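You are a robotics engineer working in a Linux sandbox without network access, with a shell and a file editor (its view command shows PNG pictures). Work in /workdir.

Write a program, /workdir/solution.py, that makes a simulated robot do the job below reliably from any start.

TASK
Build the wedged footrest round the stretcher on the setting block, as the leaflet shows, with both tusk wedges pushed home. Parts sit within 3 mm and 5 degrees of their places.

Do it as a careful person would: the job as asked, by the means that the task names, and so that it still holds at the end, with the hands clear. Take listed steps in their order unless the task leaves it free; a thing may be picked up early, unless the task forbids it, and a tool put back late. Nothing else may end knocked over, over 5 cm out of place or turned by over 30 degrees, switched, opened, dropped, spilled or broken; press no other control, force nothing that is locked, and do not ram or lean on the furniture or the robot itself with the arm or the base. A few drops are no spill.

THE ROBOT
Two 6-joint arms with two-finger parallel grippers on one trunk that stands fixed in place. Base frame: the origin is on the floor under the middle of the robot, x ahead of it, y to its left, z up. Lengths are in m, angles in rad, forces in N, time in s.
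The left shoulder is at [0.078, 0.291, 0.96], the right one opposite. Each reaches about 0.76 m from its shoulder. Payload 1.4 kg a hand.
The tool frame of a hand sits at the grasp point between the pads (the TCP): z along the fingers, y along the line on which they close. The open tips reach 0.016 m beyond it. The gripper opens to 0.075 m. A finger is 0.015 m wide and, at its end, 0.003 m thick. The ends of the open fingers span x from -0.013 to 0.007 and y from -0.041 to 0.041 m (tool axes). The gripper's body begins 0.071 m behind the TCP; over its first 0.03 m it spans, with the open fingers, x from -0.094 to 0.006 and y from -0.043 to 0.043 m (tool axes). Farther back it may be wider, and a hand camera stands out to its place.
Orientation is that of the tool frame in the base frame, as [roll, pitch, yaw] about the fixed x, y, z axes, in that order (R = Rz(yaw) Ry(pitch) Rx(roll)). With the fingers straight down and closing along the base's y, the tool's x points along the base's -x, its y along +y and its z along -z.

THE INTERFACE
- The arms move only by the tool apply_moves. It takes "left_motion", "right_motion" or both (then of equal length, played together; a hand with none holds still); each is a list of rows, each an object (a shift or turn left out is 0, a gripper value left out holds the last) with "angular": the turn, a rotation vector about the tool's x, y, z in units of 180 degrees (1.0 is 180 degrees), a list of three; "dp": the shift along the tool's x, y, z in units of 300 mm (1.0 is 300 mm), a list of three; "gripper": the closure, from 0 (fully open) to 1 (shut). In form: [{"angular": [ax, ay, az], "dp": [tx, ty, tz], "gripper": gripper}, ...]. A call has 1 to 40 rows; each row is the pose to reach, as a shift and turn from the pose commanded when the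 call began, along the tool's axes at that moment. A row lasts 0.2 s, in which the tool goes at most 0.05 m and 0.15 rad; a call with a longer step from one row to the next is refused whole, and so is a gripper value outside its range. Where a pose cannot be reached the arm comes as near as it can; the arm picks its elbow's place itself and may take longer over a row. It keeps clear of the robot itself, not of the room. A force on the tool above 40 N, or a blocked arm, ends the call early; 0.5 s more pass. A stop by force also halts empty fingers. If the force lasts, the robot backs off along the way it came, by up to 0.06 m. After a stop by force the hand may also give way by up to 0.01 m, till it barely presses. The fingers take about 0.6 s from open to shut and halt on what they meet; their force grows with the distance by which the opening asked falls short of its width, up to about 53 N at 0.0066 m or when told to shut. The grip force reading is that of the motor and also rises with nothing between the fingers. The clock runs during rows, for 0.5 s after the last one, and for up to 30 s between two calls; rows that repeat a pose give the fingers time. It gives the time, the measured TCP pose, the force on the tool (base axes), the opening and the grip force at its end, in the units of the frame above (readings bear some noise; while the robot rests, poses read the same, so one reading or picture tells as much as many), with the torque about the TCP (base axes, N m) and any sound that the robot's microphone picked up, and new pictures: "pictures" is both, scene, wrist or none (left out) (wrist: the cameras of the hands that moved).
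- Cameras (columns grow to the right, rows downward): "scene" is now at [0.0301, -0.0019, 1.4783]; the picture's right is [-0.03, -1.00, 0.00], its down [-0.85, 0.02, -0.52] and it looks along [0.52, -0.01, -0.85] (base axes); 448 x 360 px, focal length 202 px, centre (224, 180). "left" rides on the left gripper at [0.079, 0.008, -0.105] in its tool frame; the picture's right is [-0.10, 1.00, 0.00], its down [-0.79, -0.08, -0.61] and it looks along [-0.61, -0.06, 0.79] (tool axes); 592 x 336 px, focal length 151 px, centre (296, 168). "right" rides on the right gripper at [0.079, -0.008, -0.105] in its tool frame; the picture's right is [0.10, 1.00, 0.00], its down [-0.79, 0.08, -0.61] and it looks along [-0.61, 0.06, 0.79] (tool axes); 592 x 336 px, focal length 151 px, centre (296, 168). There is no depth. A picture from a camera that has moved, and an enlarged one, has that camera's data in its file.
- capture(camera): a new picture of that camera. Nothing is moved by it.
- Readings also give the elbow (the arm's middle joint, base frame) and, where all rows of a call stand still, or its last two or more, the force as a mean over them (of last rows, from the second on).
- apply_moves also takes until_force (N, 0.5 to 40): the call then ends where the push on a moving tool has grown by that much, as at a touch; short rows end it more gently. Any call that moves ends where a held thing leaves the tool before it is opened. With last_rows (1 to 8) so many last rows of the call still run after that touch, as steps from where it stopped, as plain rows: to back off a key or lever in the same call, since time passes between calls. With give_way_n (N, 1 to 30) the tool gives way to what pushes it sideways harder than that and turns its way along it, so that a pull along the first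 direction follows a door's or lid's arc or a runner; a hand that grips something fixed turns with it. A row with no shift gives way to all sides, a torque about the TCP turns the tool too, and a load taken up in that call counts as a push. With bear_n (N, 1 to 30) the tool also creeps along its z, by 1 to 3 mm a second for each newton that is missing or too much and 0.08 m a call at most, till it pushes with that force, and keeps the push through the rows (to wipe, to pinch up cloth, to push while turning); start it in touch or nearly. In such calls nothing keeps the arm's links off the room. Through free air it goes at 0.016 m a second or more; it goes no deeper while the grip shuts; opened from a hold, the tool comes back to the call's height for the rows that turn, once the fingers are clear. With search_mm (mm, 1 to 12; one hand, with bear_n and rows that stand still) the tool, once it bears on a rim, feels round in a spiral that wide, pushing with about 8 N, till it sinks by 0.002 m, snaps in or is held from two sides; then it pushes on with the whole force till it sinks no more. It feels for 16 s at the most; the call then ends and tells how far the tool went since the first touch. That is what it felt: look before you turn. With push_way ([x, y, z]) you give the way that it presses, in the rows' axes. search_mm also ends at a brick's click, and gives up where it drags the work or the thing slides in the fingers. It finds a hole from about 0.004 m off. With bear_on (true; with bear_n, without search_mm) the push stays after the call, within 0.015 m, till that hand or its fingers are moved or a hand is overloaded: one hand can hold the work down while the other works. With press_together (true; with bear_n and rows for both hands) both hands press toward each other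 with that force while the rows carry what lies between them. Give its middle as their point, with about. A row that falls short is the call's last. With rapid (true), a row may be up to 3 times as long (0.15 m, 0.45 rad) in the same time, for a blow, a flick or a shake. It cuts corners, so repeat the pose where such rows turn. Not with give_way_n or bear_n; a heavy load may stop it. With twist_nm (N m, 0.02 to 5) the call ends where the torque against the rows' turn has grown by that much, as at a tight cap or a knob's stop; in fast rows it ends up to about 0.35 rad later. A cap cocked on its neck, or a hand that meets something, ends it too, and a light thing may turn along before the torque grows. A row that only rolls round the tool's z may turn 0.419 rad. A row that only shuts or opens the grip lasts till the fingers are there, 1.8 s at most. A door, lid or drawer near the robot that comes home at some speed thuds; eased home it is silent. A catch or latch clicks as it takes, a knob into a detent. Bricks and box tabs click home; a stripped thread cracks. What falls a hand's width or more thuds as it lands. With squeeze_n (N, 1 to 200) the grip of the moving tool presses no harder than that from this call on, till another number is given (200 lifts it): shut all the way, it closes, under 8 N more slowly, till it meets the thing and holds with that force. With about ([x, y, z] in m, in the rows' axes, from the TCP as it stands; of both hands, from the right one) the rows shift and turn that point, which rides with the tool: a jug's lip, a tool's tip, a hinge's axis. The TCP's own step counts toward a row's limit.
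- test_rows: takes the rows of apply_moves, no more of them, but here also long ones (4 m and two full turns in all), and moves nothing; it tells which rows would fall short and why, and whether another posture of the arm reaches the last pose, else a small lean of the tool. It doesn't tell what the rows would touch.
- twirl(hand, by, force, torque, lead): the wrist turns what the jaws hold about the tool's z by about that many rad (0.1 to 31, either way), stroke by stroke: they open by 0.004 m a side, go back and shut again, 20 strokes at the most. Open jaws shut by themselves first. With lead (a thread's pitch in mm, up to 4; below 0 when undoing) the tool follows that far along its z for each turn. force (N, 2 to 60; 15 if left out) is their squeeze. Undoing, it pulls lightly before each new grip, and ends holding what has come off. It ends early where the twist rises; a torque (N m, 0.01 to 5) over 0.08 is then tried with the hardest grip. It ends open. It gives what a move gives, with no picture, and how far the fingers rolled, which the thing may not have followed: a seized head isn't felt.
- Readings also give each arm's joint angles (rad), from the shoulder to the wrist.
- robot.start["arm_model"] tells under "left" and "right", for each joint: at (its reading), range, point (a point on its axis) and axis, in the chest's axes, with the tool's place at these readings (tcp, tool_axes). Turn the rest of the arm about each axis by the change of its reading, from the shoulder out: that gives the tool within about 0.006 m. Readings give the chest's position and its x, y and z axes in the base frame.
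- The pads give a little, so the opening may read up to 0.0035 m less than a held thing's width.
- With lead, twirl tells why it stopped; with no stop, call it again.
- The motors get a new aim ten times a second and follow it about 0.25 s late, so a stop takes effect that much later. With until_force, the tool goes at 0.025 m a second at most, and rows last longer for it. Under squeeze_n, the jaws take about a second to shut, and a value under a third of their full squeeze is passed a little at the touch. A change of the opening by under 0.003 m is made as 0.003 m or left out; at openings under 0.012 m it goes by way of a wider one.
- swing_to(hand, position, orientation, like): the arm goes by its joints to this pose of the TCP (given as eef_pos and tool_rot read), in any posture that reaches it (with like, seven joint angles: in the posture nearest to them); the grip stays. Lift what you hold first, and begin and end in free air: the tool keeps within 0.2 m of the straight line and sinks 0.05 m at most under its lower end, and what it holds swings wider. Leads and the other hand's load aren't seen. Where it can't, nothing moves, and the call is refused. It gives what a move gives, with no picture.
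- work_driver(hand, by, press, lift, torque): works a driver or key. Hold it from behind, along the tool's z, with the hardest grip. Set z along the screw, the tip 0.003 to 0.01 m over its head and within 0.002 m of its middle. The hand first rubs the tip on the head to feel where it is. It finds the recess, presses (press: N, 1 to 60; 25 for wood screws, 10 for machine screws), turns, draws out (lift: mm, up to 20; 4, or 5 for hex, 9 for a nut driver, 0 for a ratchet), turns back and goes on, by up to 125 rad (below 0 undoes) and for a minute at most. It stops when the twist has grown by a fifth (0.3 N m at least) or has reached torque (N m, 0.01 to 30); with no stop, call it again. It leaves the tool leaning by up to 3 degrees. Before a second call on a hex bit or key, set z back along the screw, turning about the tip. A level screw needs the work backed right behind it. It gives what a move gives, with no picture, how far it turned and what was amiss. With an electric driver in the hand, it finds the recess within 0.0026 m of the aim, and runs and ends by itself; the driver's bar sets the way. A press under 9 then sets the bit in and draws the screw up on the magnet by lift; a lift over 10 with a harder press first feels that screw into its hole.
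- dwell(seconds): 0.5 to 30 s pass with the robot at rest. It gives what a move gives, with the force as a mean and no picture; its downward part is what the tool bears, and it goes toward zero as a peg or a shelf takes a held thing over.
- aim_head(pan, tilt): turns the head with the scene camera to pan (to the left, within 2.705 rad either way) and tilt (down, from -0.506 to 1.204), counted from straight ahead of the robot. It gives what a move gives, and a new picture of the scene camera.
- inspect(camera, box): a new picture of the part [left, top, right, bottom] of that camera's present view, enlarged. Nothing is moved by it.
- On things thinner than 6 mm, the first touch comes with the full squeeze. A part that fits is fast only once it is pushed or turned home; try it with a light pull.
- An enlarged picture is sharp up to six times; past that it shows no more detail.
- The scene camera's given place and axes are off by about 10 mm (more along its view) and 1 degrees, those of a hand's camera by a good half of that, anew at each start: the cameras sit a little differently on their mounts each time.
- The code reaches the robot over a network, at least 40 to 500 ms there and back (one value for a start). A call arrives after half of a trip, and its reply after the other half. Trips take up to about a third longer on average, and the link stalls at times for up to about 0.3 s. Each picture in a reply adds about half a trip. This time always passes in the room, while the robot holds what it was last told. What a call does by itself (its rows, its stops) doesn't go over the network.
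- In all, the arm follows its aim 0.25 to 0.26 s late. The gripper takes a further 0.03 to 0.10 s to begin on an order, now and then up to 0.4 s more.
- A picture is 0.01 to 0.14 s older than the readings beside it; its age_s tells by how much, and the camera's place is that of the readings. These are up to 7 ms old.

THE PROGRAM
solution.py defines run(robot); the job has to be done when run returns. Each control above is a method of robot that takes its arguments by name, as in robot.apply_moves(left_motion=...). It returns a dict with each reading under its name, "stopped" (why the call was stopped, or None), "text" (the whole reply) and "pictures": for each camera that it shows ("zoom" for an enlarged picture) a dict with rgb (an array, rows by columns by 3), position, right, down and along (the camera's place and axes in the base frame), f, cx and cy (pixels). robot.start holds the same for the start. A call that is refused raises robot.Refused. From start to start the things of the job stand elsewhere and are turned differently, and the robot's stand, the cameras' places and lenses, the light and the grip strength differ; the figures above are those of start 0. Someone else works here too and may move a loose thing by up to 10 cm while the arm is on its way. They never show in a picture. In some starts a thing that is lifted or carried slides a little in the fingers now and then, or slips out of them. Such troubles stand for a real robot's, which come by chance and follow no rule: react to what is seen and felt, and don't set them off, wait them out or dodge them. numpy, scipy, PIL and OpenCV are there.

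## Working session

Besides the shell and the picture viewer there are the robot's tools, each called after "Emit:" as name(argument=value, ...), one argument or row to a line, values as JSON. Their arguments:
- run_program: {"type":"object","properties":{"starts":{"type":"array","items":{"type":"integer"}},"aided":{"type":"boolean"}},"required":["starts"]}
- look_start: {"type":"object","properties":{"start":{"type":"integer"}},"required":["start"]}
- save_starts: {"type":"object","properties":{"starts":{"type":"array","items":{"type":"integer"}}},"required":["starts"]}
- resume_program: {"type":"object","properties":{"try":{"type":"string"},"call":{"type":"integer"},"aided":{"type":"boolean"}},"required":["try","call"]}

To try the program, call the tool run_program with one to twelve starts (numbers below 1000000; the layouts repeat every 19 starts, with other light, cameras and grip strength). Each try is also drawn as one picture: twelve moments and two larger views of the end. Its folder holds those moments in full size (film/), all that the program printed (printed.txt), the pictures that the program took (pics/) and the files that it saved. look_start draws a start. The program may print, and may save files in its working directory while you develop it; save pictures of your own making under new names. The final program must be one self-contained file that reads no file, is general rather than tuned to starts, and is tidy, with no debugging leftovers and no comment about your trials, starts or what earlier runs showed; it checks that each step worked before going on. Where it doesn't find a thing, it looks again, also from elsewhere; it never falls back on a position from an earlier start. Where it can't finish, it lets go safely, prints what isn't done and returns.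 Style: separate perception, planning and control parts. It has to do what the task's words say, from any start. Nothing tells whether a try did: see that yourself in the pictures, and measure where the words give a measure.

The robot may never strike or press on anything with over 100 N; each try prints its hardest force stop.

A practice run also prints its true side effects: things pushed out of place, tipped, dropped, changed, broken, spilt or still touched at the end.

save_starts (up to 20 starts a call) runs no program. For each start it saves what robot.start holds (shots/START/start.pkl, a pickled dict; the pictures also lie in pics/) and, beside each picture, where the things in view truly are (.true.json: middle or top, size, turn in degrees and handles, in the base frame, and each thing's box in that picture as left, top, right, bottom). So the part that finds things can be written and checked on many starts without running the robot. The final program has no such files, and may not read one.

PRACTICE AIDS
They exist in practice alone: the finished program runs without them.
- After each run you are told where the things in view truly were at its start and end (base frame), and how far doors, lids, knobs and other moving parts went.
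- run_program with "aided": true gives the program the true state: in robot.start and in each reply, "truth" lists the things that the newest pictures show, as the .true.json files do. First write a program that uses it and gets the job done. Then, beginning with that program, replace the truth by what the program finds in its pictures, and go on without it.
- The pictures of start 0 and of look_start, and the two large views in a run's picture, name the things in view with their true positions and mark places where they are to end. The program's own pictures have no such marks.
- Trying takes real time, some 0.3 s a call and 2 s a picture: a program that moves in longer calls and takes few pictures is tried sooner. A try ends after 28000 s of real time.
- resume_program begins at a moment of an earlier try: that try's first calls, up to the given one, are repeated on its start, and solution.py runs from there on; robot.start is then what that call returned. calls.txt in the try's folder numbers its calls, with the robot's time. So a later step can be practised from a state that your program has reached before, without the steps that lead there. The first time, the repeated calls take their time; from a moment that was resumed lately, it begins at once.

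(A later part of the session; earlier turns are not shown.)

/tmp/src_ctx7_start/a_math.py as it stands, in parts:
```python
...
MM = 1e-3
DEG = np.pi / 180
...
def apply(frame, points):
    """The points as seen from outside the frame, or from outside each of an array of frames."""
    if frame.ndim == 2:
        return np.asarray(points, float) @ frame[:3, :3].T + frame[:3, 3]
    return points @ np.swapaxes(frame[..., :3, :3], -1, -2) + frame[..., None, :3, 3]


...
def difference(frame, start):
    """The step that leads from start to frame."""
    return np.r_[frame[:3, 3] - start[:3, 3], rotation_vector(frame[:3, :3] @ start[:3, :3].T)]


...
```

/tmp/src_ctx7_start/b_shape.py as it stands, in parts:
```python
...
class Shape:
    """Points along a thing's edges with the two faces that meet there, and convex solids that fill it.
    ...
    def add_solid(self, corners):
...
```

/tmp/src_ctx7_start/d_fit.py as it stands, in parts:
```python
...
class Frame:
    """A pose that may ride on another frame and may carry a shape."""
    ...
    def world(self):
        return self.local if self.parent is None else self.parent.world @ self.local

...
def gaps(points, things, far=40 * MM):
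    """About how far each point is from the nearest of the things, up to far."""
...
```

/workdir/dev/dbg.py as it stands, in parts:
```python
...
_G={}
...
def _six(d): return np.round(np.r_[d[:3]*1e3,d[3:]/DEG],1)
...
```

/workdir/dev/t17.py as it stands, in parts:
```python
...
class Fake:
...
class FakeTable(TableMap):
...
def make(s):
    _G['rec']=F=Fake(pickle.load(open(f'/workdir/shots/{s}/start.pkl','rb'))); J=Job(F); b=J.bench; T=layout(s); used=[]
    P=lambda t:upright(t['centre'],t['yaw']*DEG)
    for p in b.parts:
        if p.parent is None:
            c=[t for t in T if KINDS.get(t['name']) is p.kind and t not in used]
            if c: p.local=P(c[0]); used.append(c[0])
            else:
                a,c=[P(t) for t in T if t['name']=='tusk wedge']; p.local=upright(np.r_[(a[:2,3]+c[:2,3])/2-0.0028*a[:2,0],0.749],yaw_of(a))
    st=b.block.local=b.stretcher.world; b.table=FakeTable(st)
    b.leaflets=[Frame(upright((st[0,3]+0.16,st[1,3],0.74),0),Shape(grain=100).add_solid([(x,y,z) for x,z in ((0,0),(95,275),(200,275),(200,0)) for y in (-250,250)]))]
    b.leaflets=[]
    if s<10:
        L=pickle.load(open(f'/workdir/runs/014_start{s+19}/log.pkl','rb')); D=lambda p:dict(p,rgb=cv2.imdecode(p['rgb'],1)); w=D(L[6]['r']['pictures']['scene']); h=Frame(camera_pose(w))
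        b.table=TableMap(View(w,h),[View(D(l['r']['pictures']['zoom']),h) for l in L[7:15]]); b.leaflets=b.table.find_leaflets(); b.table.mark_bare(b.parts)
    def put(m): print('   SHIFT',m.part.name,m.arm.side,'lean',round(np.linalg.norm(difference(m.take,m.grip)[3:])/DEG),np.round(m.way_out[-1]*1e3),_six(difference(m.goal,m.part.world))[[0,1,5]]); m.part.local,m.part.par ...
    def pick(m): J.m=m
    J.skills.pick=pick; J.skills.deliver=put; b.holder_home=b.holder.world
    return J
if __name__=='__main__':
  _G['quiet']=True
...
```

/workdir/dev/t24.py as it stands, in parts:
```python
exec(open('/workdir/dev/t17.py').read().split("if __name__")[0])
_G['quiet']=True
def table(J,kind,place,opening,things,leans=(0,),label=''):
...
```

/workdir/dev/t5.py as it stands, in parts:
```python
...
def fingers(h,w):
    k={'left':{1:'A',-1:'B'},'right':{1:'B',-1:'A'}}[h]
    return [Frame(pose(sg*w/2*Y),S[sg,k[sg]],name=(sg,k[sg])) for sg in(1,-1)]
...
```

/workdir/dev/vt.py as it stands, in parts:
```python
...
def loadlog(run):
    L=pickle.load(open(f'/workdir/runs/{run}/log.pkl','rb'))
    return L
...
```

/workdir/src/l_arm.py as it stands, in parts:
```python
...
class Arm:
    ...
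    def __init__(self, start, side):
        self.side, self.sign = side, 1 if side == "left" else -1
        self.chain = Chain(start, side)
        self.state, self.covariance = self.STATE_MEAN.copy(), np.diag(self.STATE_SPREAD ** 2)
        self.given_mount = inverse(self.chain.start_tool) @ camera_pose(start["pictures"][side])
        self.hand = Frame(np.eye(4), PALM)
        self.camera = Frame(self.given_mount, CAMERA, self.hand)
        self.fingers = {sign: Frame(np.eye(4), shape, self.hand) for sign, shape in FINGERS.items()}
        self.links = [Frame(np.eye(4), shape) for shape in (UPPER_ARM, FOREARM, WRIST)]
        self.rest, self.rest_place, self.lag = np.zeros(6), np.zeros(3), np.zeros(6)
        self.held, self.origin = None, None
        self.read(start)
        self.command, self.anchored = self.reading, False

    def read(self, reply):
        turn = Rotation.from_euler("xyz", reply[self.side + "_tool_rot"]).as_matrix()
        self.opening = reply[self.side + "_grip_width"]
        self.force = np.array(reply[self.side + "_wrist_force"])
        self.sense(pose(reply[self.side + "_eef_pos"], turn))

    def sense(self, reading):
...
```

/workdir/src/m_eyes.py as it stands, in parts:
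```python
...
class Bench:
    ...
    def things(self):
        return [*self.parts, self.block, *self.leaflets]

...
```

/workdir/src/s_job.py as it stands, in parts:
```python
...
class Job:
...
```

View /workdir/v/a.png

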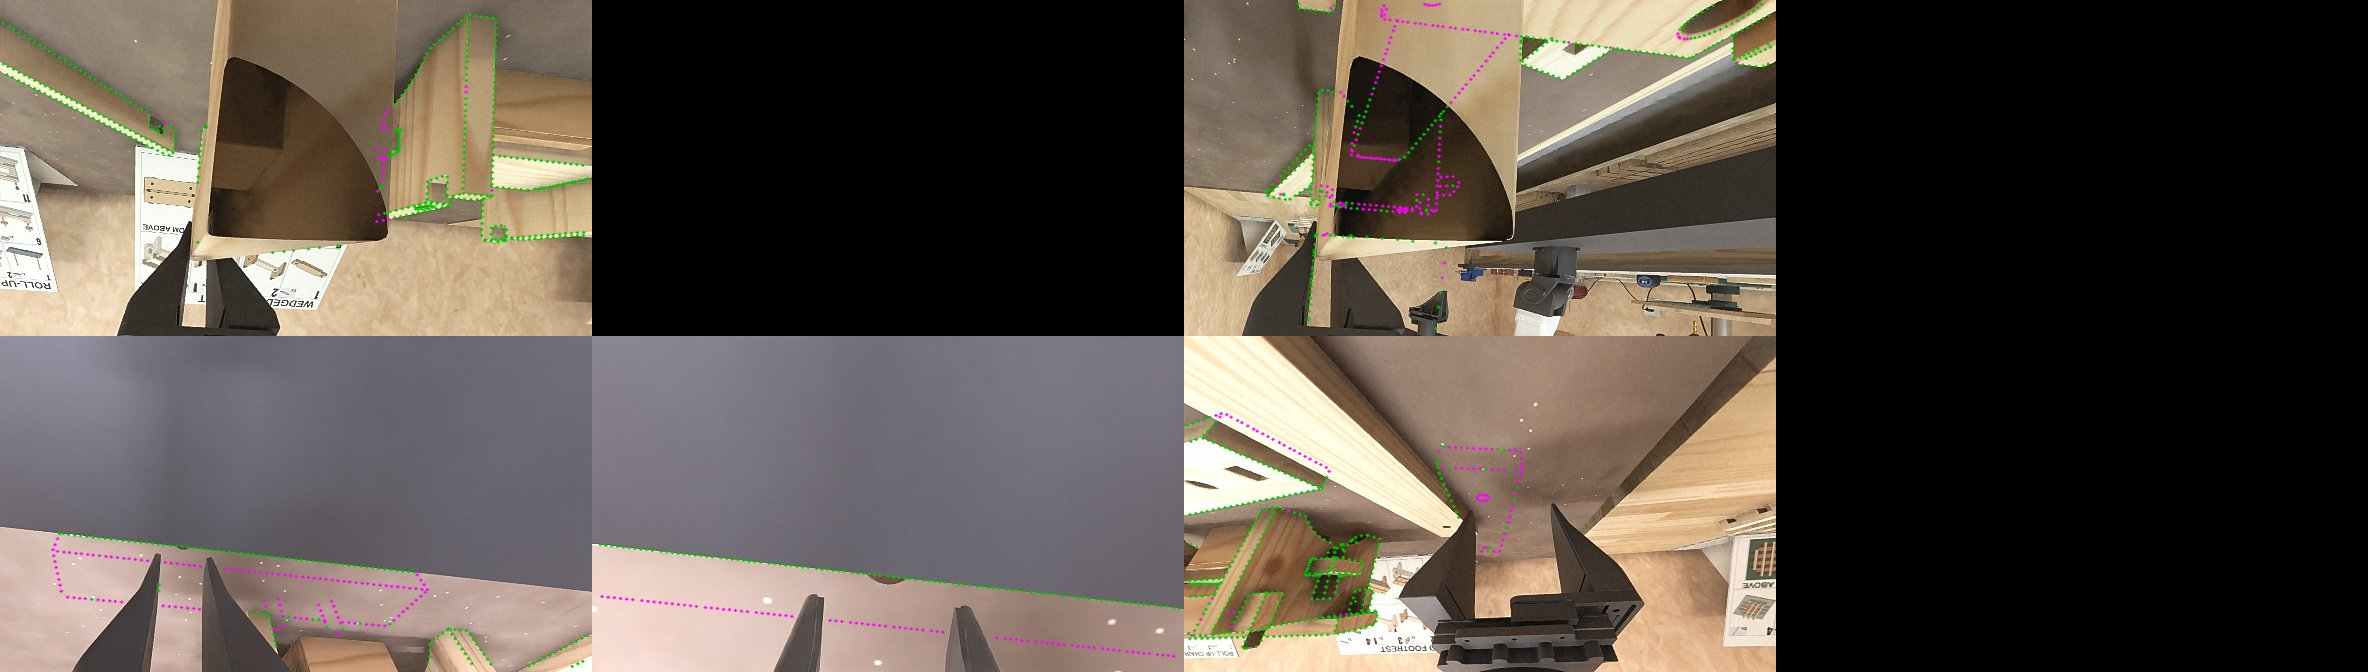

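```bash
cd /workdir; cat > dev/ld.py <<'E'
exec(open('/workdir/dev/t17.py').read().split("if __name__")[0])
def loadlog(run):
    L=pickle.load(open(f'/workdir/runs/{run}/log.pkl','rb')); return L
def dec(p): return dict(p,rgb=cv2.imdecode(p['rgb'],1))
def load(run,n):
    L=loadlog(run); st=dict(L[0]['r']); st['pictures']={k:dec(p) for k,p in st['pictures'].items()}
    _G['rec']=F=Fake(st); J=Job(F); b=J.bench
    S=[s for s in pickle.load(open(f'/workdir/runs/{run}/states.pkl','rb')) if s['n']<=n][-1]
    fr=[*b.parts,*[a.hand for a in J.rig.arms]]
    for p,(l,i) in zip(b.parts,S['parts']): p.local,p.parent=l,None if i is None else fr[i]
    b.block.local,b.holder_home=S['block'],S['home']; b.table=FakeTable(S['block']); b.table.bare=S['bare'].astype(float)
    b.leaflets=[Frame(l,Shape(grain=100).add_solid(k/MM),name='leaflet') for l,k in S['leaflets']]; J.eyes.head.local=S['head']
    for a,d in zip(J.rig.arms,S['arms']):
        a.state,a.covariance,a.opening,a.rest,a.rest_place=d['state'],d['covariance'],d['opening'],d['rest'],d['rest_place']; a.camera.local=d['mount']; a.sense(d['reading']); a.command=a.reading
    def put(m): print('   SHIFT',m.part.name,m.arm.side,'lean',round(np.linalg.norm(difference(m.take,m.grip)[3:])/DEG),np.round(m.way_out[-1]*1e3),_six(difference(m.goal,m.part.world))[[0,1,5]]); m.part.local,m.part.parent=m.place,m.base
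    J.skills.pick=lambda m:None; J.skills.deliver=put; J.L=L
    return J
E
cat > /tmp/a.py <<'E'
exec(open('/workdir/dev/ld.py').read())
J=load('022_start92',323); a=J.rig.arms[0]; b=J.bench
print(a.hand.world[:3,3],a.opening)
for name,f in (('palm',a.hand),('f1',a.fingers[1]),('f-1',a.fingers[-1]),('cam',a.camera),('wrist',a.links[2]),('fore',a.links[1])):
    P=apply(f.world,f.shape.skin)
    for t in b.things():
        g=gaps(P,[t]); i=g.argmin()
        if g[i]<0.015: print(name,t.name,round(g[i]*1e3,1),np.round(f.shape.skin[i]*1e3),np.round(P[i]*1e3))
for n in (321,322,323): print(J.L[n]['r']['left_wrist_force'],J.L[n]['r']['left_wrist_torque'])
E
python3 /tmp/a.py; grep -h 'plan rail\|plan tread' runs/022_*/dbg.txt | cut -c1-150 | awk '$0 ~ /tilt., [45]/'
```

```text
[ 0.3499 -0.0369  0.7923] 0.0218
palm leg 14.0 [-74.  22. -60.] [388.   1. 874.]
palm rail 11.9 [-60. -48. -63.] [399. -70. 872.]
f1 leg 8.8 [-74.   5. -54.] [393.  -4. 868.]
f1 rail 11.3 [-84.   6. -54.] [401.   0. 872.]
f1 peg 4.9 [ 6.  0. 16.] [346. -27. 775.]
f-1 leg 13.5 [-84.   0. -56.] [410. -26. 873.]
f-1 rail 7.4 [-72. -22. -54.] [407. -51. 868.]
f-1 peg 7.6 [ 3. -0. 16.] [356. -46. 776.]
[-0.4, -0.7, 0.4] [-0.01, 0.0, 0.01]
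[-2.3, 0.9, 2.6] [-0.11, -0.19, 0.01]
[-0.8, 1.3, 3.2] [-0.09, -0.31, 0.06]
[212] plan rail [ 396. -385.  756.] ('right', array([-6.,  0.,  7.]), 'tilt', 50, 'yaw', 11, 90, 'lean', 0, 1, 'drop', 0) (0.3s)
[232] plan rail [ 466. -274.  756.] ('right', array([-6.,  0.,  7.]), 'tilt', 50, 'yaw', 1, 91, 'lean', 0, 1, 'drop', 0) (0.2s)
[422] plan tread [478. 305. 749.] ('left', array([26., -0.,  8.]), 'tilt', 50, 'yaw', -12, -90, 'lean', 0, 1, 'drop', 0) (0.3s)
[450] plan tread [405. 202. 749.] ('left', array([-5.,  0.,  9.]), 'tilt', 40, 'yaw', 0, -90, 'lean', 0, 1, 'drop', 0) (0.1s)
[176] plan rail [ 467. -381.  756.] ('right', array([-46.,   0.,   7.]), 'tilt', 50, 'yaw', 26, 89, 'lean', 9, 1, 'drop', 0) (36.7s)
[323] plan rail [ 470. -382.  756.] ('right', array([-46.,   0.,   7.]), 'tilt', 50, 'yaw', 26, 89, 'lean', 9, 1, 'drop', 0) (31.9s)
[544] plan tread [489. 298. 749.] ('left', array([-46.,   0.,   8.]), 'tilt', 50, 'yaw', -1, -91, 'lean', 6, 1, 'drop', 0) (0.3s)
[577] plan tread [563. 373. 749.] ('left', array([ 5., -0.,  9.]), 'tilt', 40, 'yaw', -1, -91, 'lean', 0, 1, 'drop', 0) (0.1s)
[434] plan tread [396. 178. 749.] ('right', array([ 5., -0.,  9.]), 'tilt', 40, 'yaw', -3, 90, 'lean', 0, 1, 'drop', 0) (0.5s)
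[196] plan rail [ 533. -208.  756.] ('left', array([-46.,   0.,   7.]), 'tilt', 50, 'yaw', 1, -89, 'lean', 9, 1, 'drop', 0) (36.1s)
[289] plan rail [ 499. -353.  756.] ('right', array([-6.,  0.,  7.]), 'tilt', 50, 'yaw', 13, 92, 'lean', 0, 1, 'drop', 0) (0.1s)
[480] plan tread [516. 404. 749.] ('left', array([-25.,   0.,   9.]), 'tilt', 40, 'yaw', 16, -88, 'lean', 6, 1, 'drop', 0) (0.4s)
[514] plan tread [485. 545. 749.] ('left', array([ 5., -0.,  9.]), 'tilt', 40, 'yaw', -4, -88, 'lean', 0, 1, 'drop', 0) (0.1s)
```

```bash
cd /workdir; sed -n '/\[176\] plan rail/,/Trouble/p' runs/022_start88/dbg.txt | cut -c1-190 | sed -n '11,62p'
```

```text
[188] look r hand[-0.4  0.5 -0.1  0.   0.1  0.1] str:1.00/49 leg:0.98/146 rai:1.00/77 tre:1.00/4 leg:0.97/93 rai:1.00/69 tre:1.00/3 wed:1.00/25 |   (0.7s)
[190] look r hand[ 1.1 -0.1  0.3 -0.  -0.1 -0.1] str:1.00/14 peg:1.00/69 leg:0.93/287 rai:0.96/19 tre:1.00/17 leg:0.95/62 rai:0.93/65 tre:0.83/17 peg:1.00/8 peg:1.00/5 wed:1.00/44 |   (1.3s)
[191]   move r err[ 1.1 -2.7 -2.6 -0.2  0.2 -0.2] lag[-0.7  1.6  1.6  0.1 -0.1  0.1]
[191] >> sink right  32 
[192]   move r err[-1.1  0.6 -0.8  0.   0.2 -0. ] lag[ 0.   1.2  2.1  0.1 -0.2  0.2]
[193]   move r err[ 0.5  0.1  2.   0.1 -0.1  0.1] lag[-0.3  1.2  0.9  0.  -0.1  0.1]
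[195] look r hand[-0.4  0.8  0.5 -0.1 -0.2  0.1] str:1.00/191 peg:0.95/19 leg:0.95/475 rai:1.00/190 tre:0.96/17 leg:0.97/211 rai:0.97/197 tre:1.00/18 peg:1.00/3 wed:1.00/11 wed:1.00/84 |   (
[196]   move r err[-0.5  0.9  0.9 -0.  -0.1 -0. ] lag[ 0.   0.7  0.3  0.  -0.1  0.1]
[197]   move r err[ 0.4 -0.2  2.8 -0.  -0.2  0.2] lag[-0.2  0.8 -1.3  0.   0.1  0. ]
[198]   move r err[-0.1  1.5 -1.8 -0.1  0.1  0.1] lag[-0.1 -0.1 -0.2  0.1  0.  -0. ]
[199]   move r err[ 0.2 -2.3 -2.8  0.   0.4 -0.1] lag[-0.3  1.3  1.4  0.1 -0.2  0. ]
[200]   move r err[-1.7  2.2 -2.9  0.   0.1 -0. ] lag[ 0.8 -0.   3.2  0.1 -0.2  0.1]
[201]   move r err[ 1.1 -1.3 -0.5 -0.2  0.  -0.1] lag[ 0.5  0.4  3.2  0.1 -0.3  0.1]
[201] >> sink right  16 
[202]   move r err[-0.5  1.5  1.3  0.2 -0.2  0.3] lag[ 0.7 -0.5  2.4 -0.  -0.1 -0.1]
[203]   move r err[-0.2 -0.8  1.5  0.1 -0.   0.2] lag[ 0.9 -0.   1.5 -0.1 -0.1 -0.2]
[204]   move r err[ 1.2 -0.2  2.6  0.1 -0.2 -0.1] lag[ 0.1  0.1 -0.1 -0.1 -0.  -0.1]
[205]   move r err[-1.4  0.1 -1.5 -0.4  0.3 -0.1] lag[ 1.   0.   0.9  0.1 -0.2 -0. ]
[206]   move r err[ 0.6  0.2 -0.6  0.1 -0.1  0. ] lag[ 0.6 -0.1  1.2  0.  -0.1 -0. ]
[208] look r hand[-0.1  0.  -0.5 -0.  -0.1  0. ] str:1.00/249 peg:1.00/15 leg:0.98/394 rai:1.00/192 leg:0.95/172 rai:0.98/188 tre:1.00/7 wed:1.00/11 wed:1.00/86 |   (1.4s)
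[209]   move r err[ 0.9 -1.  -0.  -0.1  0.1 -0.2] lag[ 0.1  0.5  1.2  0.1 -0.2  0.1]
[210]   move r err[-0.1 -0.4 -2.1 -0.1 -0.1 -0.1] lag[ 0.2  0.8  2.4  0.2 -0.1  0.1]
[211]   move r err[-0.5  0.9  6.6  0.3 -0.   0.1] lag[ 0.4  0.5  2.4  0.1 -0.1  0. ]
[212]   move r err[ 0.6  0.4 10.1  0.6  0.2 -0. ] lag[ 0.2  0.4  2.4 -0.1 -0.2  0.1]
[213]   move r err[-1.   0.8 -0.9 -0.3  0.1  0.1] lag[ 0.8 -0.1  3.   0.  -0.2  0. ]
[214]   move r err[-0.4  0.1  3.   0.2  0.1  0.3] lag[ 1.  -0.1  1.2 -0.1 -0.3 -0.1]
[215]   move r err[ 1.4 -0.3  2.5 -0.  -0.4 -0.2] lag[ 0.2  0.  -0.3 -0.   0.  -0. ]
[216]   move r err[-0.6  0.7 -2.6  0.   0.  -0. ] lag[ 0.6 -0.4  1.2 -0.1  0.  -0. ]
[217]   move r err[-0.3 -0.7 -1.3 -0.1  0.4 -0.2] lag[ 0.8  0.1  2.   0.  -0.2  0.1]
[218]   move r err[ 1.  -0.1  1.1  0.1 -0.1  0.1] lag[ 0.2  0.1  1.4 -0.  -0.2 -0. ]
[219]   move r err[ 0.9  0.8 -1.8 -0.  -0.2 -0.1] lag[-0.4 -0.4  2.5 -0.  -0.1  0. ]
[220]   move r err[-1.  -0.4  0.5 -0.1  0.3  0. ] lag[ 0.2 -0.1  2.2  0.1 -0.3  0. ]
[221]   move r err[-0.3 -0.2 -1.6  0.1 -0.1  0.2] lag[ 0.4 -0.1  3.1  0.  -0.2 -0.1]
[222]   move r err[ 1.6  1.3  7.8  0.5 -1.  -0. ] lag[-0.1 -0.4  3.1 -0.1  0.1 -0.1]
[223]   move r err[ 2.4  1.7 10.6  0.5 -1.   0.2] lag[-0.8 -0.9  3.1 -0.3  0.4 -0.2]
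[224]   move r err[-1.6  0.1  6.5 -0.2  0.2 -0.1] lag[ 0.2 -1.  -0.8 -0.2  0.3 -0.1]
[225]   move r err[ 0.4 -0.1 -0.9 -0.1  0.3  0. ] lag[-0.1 -0.9 -0.3 -0.1  0.1 -0.1]
[227] look r hand[-0.5  0.3  0.1  0.  -0.1  0. ] str:0.99/246 peg:0.96/19 leg:0.95/412 rai:1.00/195 leg:0.96/175 rai:1.00/195 tre:1.00/3 wed:0.87/11 wed:1.00/87 |   (1.4s)
[228]   move r err[-1.1  1.1 -0.3  0.2  0.1  0.1] lag[ 0.6 -1.6 -0.1 -0.2  0.1 -0.2]
[229]   move r err[-0.2 -0.9 -0.4 -0.   0.2  0.1] lag[ 0.7 -1.   0.1 -0.2 -0.1 -0.2]
[230]   move r err[-0.3 -0.9 -1.8 -0.1 -0.1 -0.1] lag[ 0.8 -0.5  1.2 -0.1 -0.  -0.1]
[231]   move r err[ 0.4 -0.6  0.  -0.2  0.  -0.1] lag[ 0.6 -0.2  1.2  0.  -0.  -0.1]
[232]   move r err[ 0.5 -0.5 -1.5  0.2  0.1 -0.2] lag[ 0.3  0.1  2.  -0.1 -0.1  0. ]
[233]   move r err[ 3.2  0.8  8.2  0.3 -1.1  0.1] lag[-0.7 -0.1  2.  -0.2  0.3  0. ]
[234]   move r err[ 4.   0.4 11.8  0.5 -1.1 -0.1] lag[-1.9 -0.3  2.  -0.3  0.6  0. ]
[235]   move r err[-2.1 -0.4  0.5 -0.4  0.5 -0.1] lag[-0.6 -0.   1.7 -0.1  0.3  0.1]
[236]   move r err[-1.2 -0.5 -0.1  0.   0.2  0.2] lag[ 0.1  0.3  1.7 -0.1  0.1 -0. ]
[237]   move r err[-1.1  1.1 -1.7 -0.2  0.5  0.1] lag[ 0.7 -0.4  2.7  0.  -0.2 -0.1]
[238]   move r err[-0.8 -0.5 -0.6  0.   0.3 -0.1] lag[ 1.2 -0.   3.1  0.  -0.4 -0. ]
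[239]   move r err[ 1.2  0.   0.3 -0.2 -0.3 -0.1] lag[ 0.5 -0.   2.9  0.1 -0.2  0. ]
[240]   move r err[ 0.8 -0.6  3.   0.1 -0.4 -0. ] lag[0.  0.3 1.1 0.1 0.  0. ]
[241]   move r err[ 0.4  0.4  3.6  0.  -0.1  0.1] lag[-0.2  0.  -1.1  0.1  0.1 -0. ]
```

```bash
cd /workdir && wc -l src/*.py && cat dev/order.txt && cat src/a_math.py src/b_shape.py src/c_parts.py src/c_hand.py
```

```text
    98 src/a_math.py
    90 src/b_shape.py
    24 src/c_hand.py
    99 src/c_parts.py
    37 src/c_parts0.py
   316 src/d_fit.py
   149 src/e_survey.py
    89 src/k_kin.py
   232 src/l_arm.py
   234 src/m_eyes.py
   336 src/p_plan.py
   335 src/r_skill.py
   153 src/s_job.py
  2192 total
a_math b_shape c_parts c_hand d_fit e_survey k_kin l_arm m_eyes p_plan r_skill s_job
"""Builds the wedged footrest round the stretcher on the setting block.

The file has four parts: geometry, perception (shapes fitted to picture edges), control (the
soft arms) and planning (grasps, ways and the steps of the leaflet).
"""
import contextlib
import functools
import itertools

import cv2
import numpy as np
from scipy.spatial import ConvexHull
from scipy.spatial.transform import Rotation

# ======================================================================================
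# Geometry
# ======================================================================================

MM = 1e-3
DEG = np.pi / 180
X, Y, Z = np.eye(3)


def rotation(vector):
    return cv2.Rodrigues(np.asarray(vector, float))[0]


def rotation_vector(matrix):
    skew = np.array([matrix[2, 1] - matrix[1, 2], matrix[0, 2] - matrix[2, 0], matrix[1, 0] - matrix[0, 1]]) / 2
    sine, cosine = np.linalg.norm(skew), (np.trace(matrix) - 1) / 2
    if cosine > -0.9:
        return skew * (np.arctan2(sine, cosine) / sine if sine > 1e-12 else 1.0)
    return cv2.Rodrigues(np.array(matrix))[0].ravel()


def pose(position=(0, 0, 0), turn=np.eye(3)):
    result = np.eye(4)
    result[:3, :3], result[:3, 3] = turn, position
    return result


def inverse(frame):
    return pose(-frame[:3, :3].T @ frame[:3, 3], frame[:3, :3].T)


def apply(frame, points):
    """The points as seen from outside the frame, or from outside each of an array of frames."""
    if frame.ndim == 2:
        return np.asarray(points, float) @ frame[:3, :3].T + frame[:3, 3]
    return points @ np.swapaxes(frame[..., :3, :3], -1, -2) + frame[..., None, :3, 3]


def shifted(frame, shift):
    return pose(frame[:3, 3] + shift, frame[:3, :3])


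def stepped(frame, step):
    """The frame shifted by step[:3] and turned about its own origin by step[3:], in outer axes."""
    return pose(frame[:3, 3] + step[:3], rotation(step[3:]) @ frame[:3, :3])


def difference(frame, start):
    """The step that leads from start to frame."""
    return np.r_[frame[:3, 3] - start[:3, 3], rotation_vector(frame[:3, :3] @ start[:3, :3].T)]


def turned_about(frame, point, vector):
    turn = rotation(vector)
    return pose(point + turn @ (frame[:3, 3] - point), turn @ frame[:3, :3])


def between(start, end, count):
    """Poses on the straight way from start to end, the start left out."""
    step = difference(end, start)
    return [stepped(start, step * share) for share in np.arange(1, count + 1) / count]


def upright(position, yaw):
    return pose(position, rotation(yaw * Z))


def unit(vector):
    vector = np.asarray(vector, float)
    return vector / np.maximum(np.linalg.norm(vector, axis=-1, keepdims=True), 1e-12)


def squared(matrix):
    """The rotation nearest to a matrix of rounded numbers."""
    left, _, right = np.linalg.svd(matrix)
    return left @ right


def yaw_of(frame):
    return np.arctan2(frame[1, 0], frame[0, 0])


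def wrapped(angle, period=2 * np.pi):
    return (angle + period / 2) % period - period / 2


# ======================================================================================
# Perception: the shapes of things
# ======================================================================================

CREASE, OUTLINE_ONLY, RIM = 0, 1, 2


class Shape:
    """Points along a thing's edges with the two faces that meet there, and convex solids that fill it.

    Measures are given in mm and kept in m.
    """

    SPACING = 0.7 * MM

    def __init__(self, grain=8):
        self.samples = np.zeros((0, 13))
        self.solids = []
        self.skin = np.zeros((0, 3))
        self.grain = grain * MM

    def add_edge(self, start, end, normal, other_normal, kind=CREASE):
        start, end = np.asarray(start, float) * MM, np.asarray(end, float) * MM
        count = max(1, round(np.linalg.norm(end - start) / self.SPACING))
        points = start + np.outer((np.arange(count) + 0.5) / count, end - start)
        common = np.r_[unit(end - start), unit(normal), unit(other_normal), kind]
        self.samples = np.vstack([self.samples, np.hstack([points, np.tile(common, (count, 1))])])

    def add_solid(self, corners):
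        corners = np.asarray(corners, float) * MM
        hull = ConvexHull(corners)
        self.solids.append(np.unique(hull.equations.round(7), axis=0))
        points = [corners[hull.vertices]]
        for triangle in corners[hull.simplices]:
            count = int(2 * np.ptp(triangle, axis=0).max() / self.grain) + 1
            shares = np.array([(a, b, count - a - b) for a in range(count + 1) for b in range(count + 1 - a)])
            points.append(shares @ triangle / count)
        points = np.vstack(points)
        spaced = np.unique(np.round(points / self.grain), axis=0, return_index=True)[1]
        self.skin = np.vstack([self.skin, points[np.union1d(spaced, np.arange(len(hull.vertices)))]])
        self.low, self.high = self.skin.min(axis=0), self.skin.max(axis=0)
        return self

    def add_box(self, xs, ys, zs):
        return self.add_solid(list(itertools.product(xs, ys, zs)))

    def add_plate(self, outline, axes, half, hole=False, faces=(1, -1)):
        """The edges of a counter-clockwise outline in axes[0] and axes[1], drawn out along axes[2]."""
        first, second, across = axes
        points = np.array(outline) @ [first, second]
        ends = np.roll(points, -1, axis=0)
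        walls = unit(np.cross(ends - points, np.cross(first, second))) * (-1 if hole else 1)
        for index, (start, end, wall) in enumerate(zip(points, ends, walls)):
            for side in faces:
                lift = side * half * across
                self.add_edge(start + lift, end + lift, side * across, wall, RIM if hole else CREASE)
            before = walls[index - 1]
            if not hole and before @ wall < 0.9 and before @ (end - start) < 0:
                self.add_edge(start - half * across, start + half * across, before, wall)

    def add_convex(self, corners, smooth=0.9):
        """A convex piece; where its faces meet at a flat angle the edge shows only as an outline."""
        corners = np.asarray(corners, float)
        hull = ConvexHull(corners)
        for face, (triangle, neighbours) in enumerate(zip(hull.simplices, hull.neighbors)):
            for corner, neighbour in enumerate(neighbours):
                normal, other = hull.equations[face, :3], hull.equations[neighbour, :3]
                if neighbour > face and normal @ other < 0.99999:
                    start, end = corners[np.delete(triangle, corner)]
                    self.add_edge(start, end, normal, other, OUTLINE_ONLY if normal @ other > smooth else CREASE)
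        return self.add_solid(corners)

    def box_corners(self):
        return np.array(list(itertools.product(*zip(self.low, self.high))))


def circle(centre, radius, count=24):
    angles = np.arange(count) * 2 * np.pi / count
    return np.array(centre) + radius * np.c_[np.cos(angles), np.sin(angles)]


def rectangle(xs, ys):
    return [(min(xs), min(ys)), (max(xs), min(ys)), (max(xs), max(ys)), (min(xs), max(ys))]


def mirrored(half):
    """A whole outline from its right half, given from the bottom upward."""
    return half + [(-u, v) for u, v in reversed(half) if u != 0]


TABLE = 0.74


class Kind:
    """A sort of part: its shape, the turns after which it looks the same, and how the fingers take it.

    They close along the axis across, on the given width, from a gap to either side, with their pads
    at one of the holds. It goes into its seat from above and must find an opening at each of the heights
    called gates. If the hand has no room down there, it lets go at one of the heights called drops.
    """

    def __init__(self, name, shape, weight, across, width, holds=(), gates=(0,), drops=(0,), turns=2, flips=False, gap=7):
        self.name, self.shape, self.weight, self.across, self.turns = name, shape, weight, across, turns
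        self.width, self.holds, self.gates, self.gap = width * MM, np.array(holds) * MM, np.array(gates) * MM, gap * MM
        self.drops, self.opening, self.lies_at = np.array(drops) * MM, self.width + 2 * self.gap, TABLE - shape.low[2]
        self.symmetries = np.array([pose(turn=rotation(2 * np.pi * step / turns * Z) @ rotation(flip * np.pi * X))
                                    for flip in range(1 + flips) for step in range(turns)])


def leg_shape():
    shape = Shape()
    radius = (42.5 ** 2 + 25.6 ** 2) / (2 * 25.6)
    arch = [(radius * np.sin(angle), -34.3 - radius + radius * np.cos(angle))
            for angle in np.linspace(0, np.arcsin(42.5 / radius), 9)]
    notch = [(59.5, 60), (58.8, 59.2), (58.8, 44), (45.9, 44), (45.9, 59.2), (45.2, 60)]
    shape.add_plate(mirrored(arch + [(68, -60), (68, 60)] + notch), (Y, Z, X), 10)
    shape.add_plate(rectangle((-21.2, 21.2), (-10.6, 9.2)), (Y, Z, X), 10, hole=True)
    for side in (1, -1):
        shape.add_plate(circle((0, side * 35), 5.6), (X, Y, Z), 60, hole=True, faces=(1,))
        for ys, zs in (((43, 68), (-60, 44)), ((59.2, 68), (44, 60)), ((21.5, 44), (-38, 44))):
            shape.add_box((-10, 10), side * np.array(ys), zs)
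    return shape.add_box((-10, 10), (-45.5, 45.5), (9.5, 60)).add_box((-10, 10), (-39, 39), (-33, -11.5))


def stretcher_shape():
    shape = Shape()
    tenon = [(90, -28), (90, -20), (141, -20), (142, -19), (142, 19), (141, 20), (90, 20), (90, 28)]
    shape.add_plate(mirrored(tenon), (X, Y, Z), 9)
    for side in (1, -1):
        shape.add_plate(rectangle((side * 108.8, side * 123.5), (-6.8, 6.8)), (X, Y, Z), 9, hole=True, faces=(1,))
    shape.add_box((-90, 90), (-28, 28), (-9, 9)).add_box((-142, 142), (-19.5, 19.5), (-9, 9))
    return shape


def rail_shape():
    shape = Shape()
    notch = [(88.4, -16), (89.4, -15), (89.4, 0), (110.8, 0), (110.8, -15), (111.8, -16)]
    shape.add_plate(mirrored(notch + [(130, -16), (130, 16)]), (X, Z, Y), 6)
    for xs, zs in (((-130, 130), (0, 16)), ((-88, 88), (-16, 0)), ((112, 130), (-16, 0)), ((-130, -112), (-16, 0))):
        shape.add_box(xs, (-6, 6), zs)
    return shape


def board_shape(length, width, holes=()):
    shape = Shape()
    shape.add_plate(rectangle((-length / 2, length / 2), (-width / 2, width / 2)), (X, Y, Z), 9)
    for hole in holes:
        shape.add_plate(circle((hole, 0), 5.4), (X, Y, Z), 9, hole=True)
    return shape.add_box((-length / 2, length / 2), (-width / 2, width / 2), (-9, 9))


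def wedge_shape():
    """Its straight face, which belongs against the leg, looks along -x."""
    return Shape(grain=5).add_convex([(x, y, z) for x, z in ((-8, 32), (8, 32), (-8, -32), (1, -32)) for y in (-6, 6)])


def peg_shape():
    rings = ((3.8, -20), (4.9, -18.9), (4.9, 18.9), (3.8, 20))
    return Shape(grain=5).add_convex([(x, y, z) for radius, z in rings for x, y in circle((0, 0), radius, 16)], 0.6)


STRETCHER = Kind("stretcher", stretcher_shape(), 1.2, Y, 56, [(0, 0, 6)])
STRETCHER.lies_at += 50 * MM
LEG = Kind("leg", leg_shape(), 1.4, X, 20, [(0, y, 38) for y in (0, -12, 12, -24, 24)])
RAIL = Kind("rail", rail_shape(), 0.45, Y, 12, [(x, 0, 2) for x in (0, -20, 20, -40, 40, -60, 60, -78, 78, -118, 118)], gates=(32, 16))
TREAD = Kind("tread", board_shape(280, 58, (-100, 100)), 1.4, Y, 58, [(x, 0, 3) for x in (0, -20, 20, -40, 40, -60, 60)],
             gates=(18,), flips=True, gap=5)
HOLDER = Kind("peg holder", board_shape(271, 48), 1.3, Y, 48, [(x, 0, 3) for x in (0, -44, 44, -88, 88)])
WEDGE = Kind("wedge", wedge_shape(), 0.06, Y, 12, [(x, 0, z) for z in (24, 28) for x in (0, 2, 4, 6)], gates=(33,),
             drops=(0, 5, 10, 17), turns=1, gap=6)
PEG = Kind("peg", peg_shape(), 0.02, Y, 10, [(0, 0, 14)], gates=(22,), turns=24, flips=True, gap=6)
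BLOCK = Shape().add_box((-46, 46), (-36, 36), (-59, -4))

IN_HOLDER = {PEG: [pose((x * MM, 0, 17 * MM)) for x in (-66, -22, 22, 66)],
             WEDGE: [upright((x * MM, 0, 28 * MM), yaw) @ pose(2.8 * MM * X) for yaw in (0, np.pi) for x in (-111.5, 111.5)]}


def place_of(kind, end=0, side=0):
    """Where a part belongs, in the stretcher's axes: at which end, and to which side."""
    along, across, up = {LEG: (100, 0, 1), WEDGE: (118, 0, 6.5), RAIL: (0, 52.5, 45),
                         PEG: (100, 35, 59), TREAD: (0, 35, 70)}[kind]
    return upright(np.array([end * along, side * across, up]) * MM, np.pi if end < 0 else 0)


SIGNS = (1, -1)
SEATS = [*((LEG, end, 0) for end in SIGNS), *((WEDGE, end, 0) for end in SIGNS), *((RAIL, 0, side) for side in SIGNS),
         *((PEG, end, side) for side in SIGNS for end in SIGNS), *((TREAD, 0, side) for side in SIGNS)]


def finger_shape(side):
    """A finger in the tool's axes, its pad at y = 0; its outline serves to find how the camera sits."""
    shape, flip = Shape(grain=6), np.array([1, side, 1])
    shape.add_edge(flip * (6.8, 2.0, 11), flip * (7.45, 5.6, -11), X, X)
    shape.add_edge(flip * (8.1, 6.2, -16), flip * (8.5, 18.65, -46), X, X)
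    shape.add_edge(flip * (-8.0, -0.15, 14), flip * (-38, 1.05, -20), -side * Y, -side * Y)
    shape.add_edge(flip * (5.8, 0, 15.2), flip * (-4.5, 0, 15.7), -side * Y, -side * Y)
    waist = [(7.4, 1, -14), (7.4, 5.8, -14), (-33, 1, -14), (-33, 5.8, -14)]
    shape.add_solid(flip * np.array([(6, 0.2, 16), (-5.5, 0.2, 16), (6, 2, 16), (-5.5, 2, 16), *waist]))
    shape.grain = 10 * MM
    shape.add_solid(flip * np.array([*waist, (8.5, 3, -54), (8.5, 22, -54), (-72, 3, -54), (-72, 22, -54)]))
    return shape.add_box((-94, 9), (0, side * 25), (-54, -71))


FINGERS = {side: finger_shape(side) for side in (1, -1)}
PALM = Shape(grain=14).add_box((-94, 8), (-48, 48), (-101, -60)).add_box((-74, -14), (-30, 30), (-101, -200))
CAMERA = Shape(grain=12).add_box((-14, 14), (-14, 14), (-24, 3))
UPPER_ARM = Shape(grain=30).add_box((-42, 42), (-42, 42), (-20, 300))
FOREARM = Shape(grain=25).add_box((-45, 45), (-35, 35), (0, 280))
WRIST = Shape(grain=20).add_box((-50, 50), (-38, 38), (-30, 108))
TRUNK = Shape(grain=100).add_box((-100, 70), (-240, 240), (700, 1550))
TRUNK.add_solid([(x, y, z) for x, z in ((-100, 700), (172, 700), (172, 859), (154, 877), (-100, 877)) for y in (-450, 450)])
```

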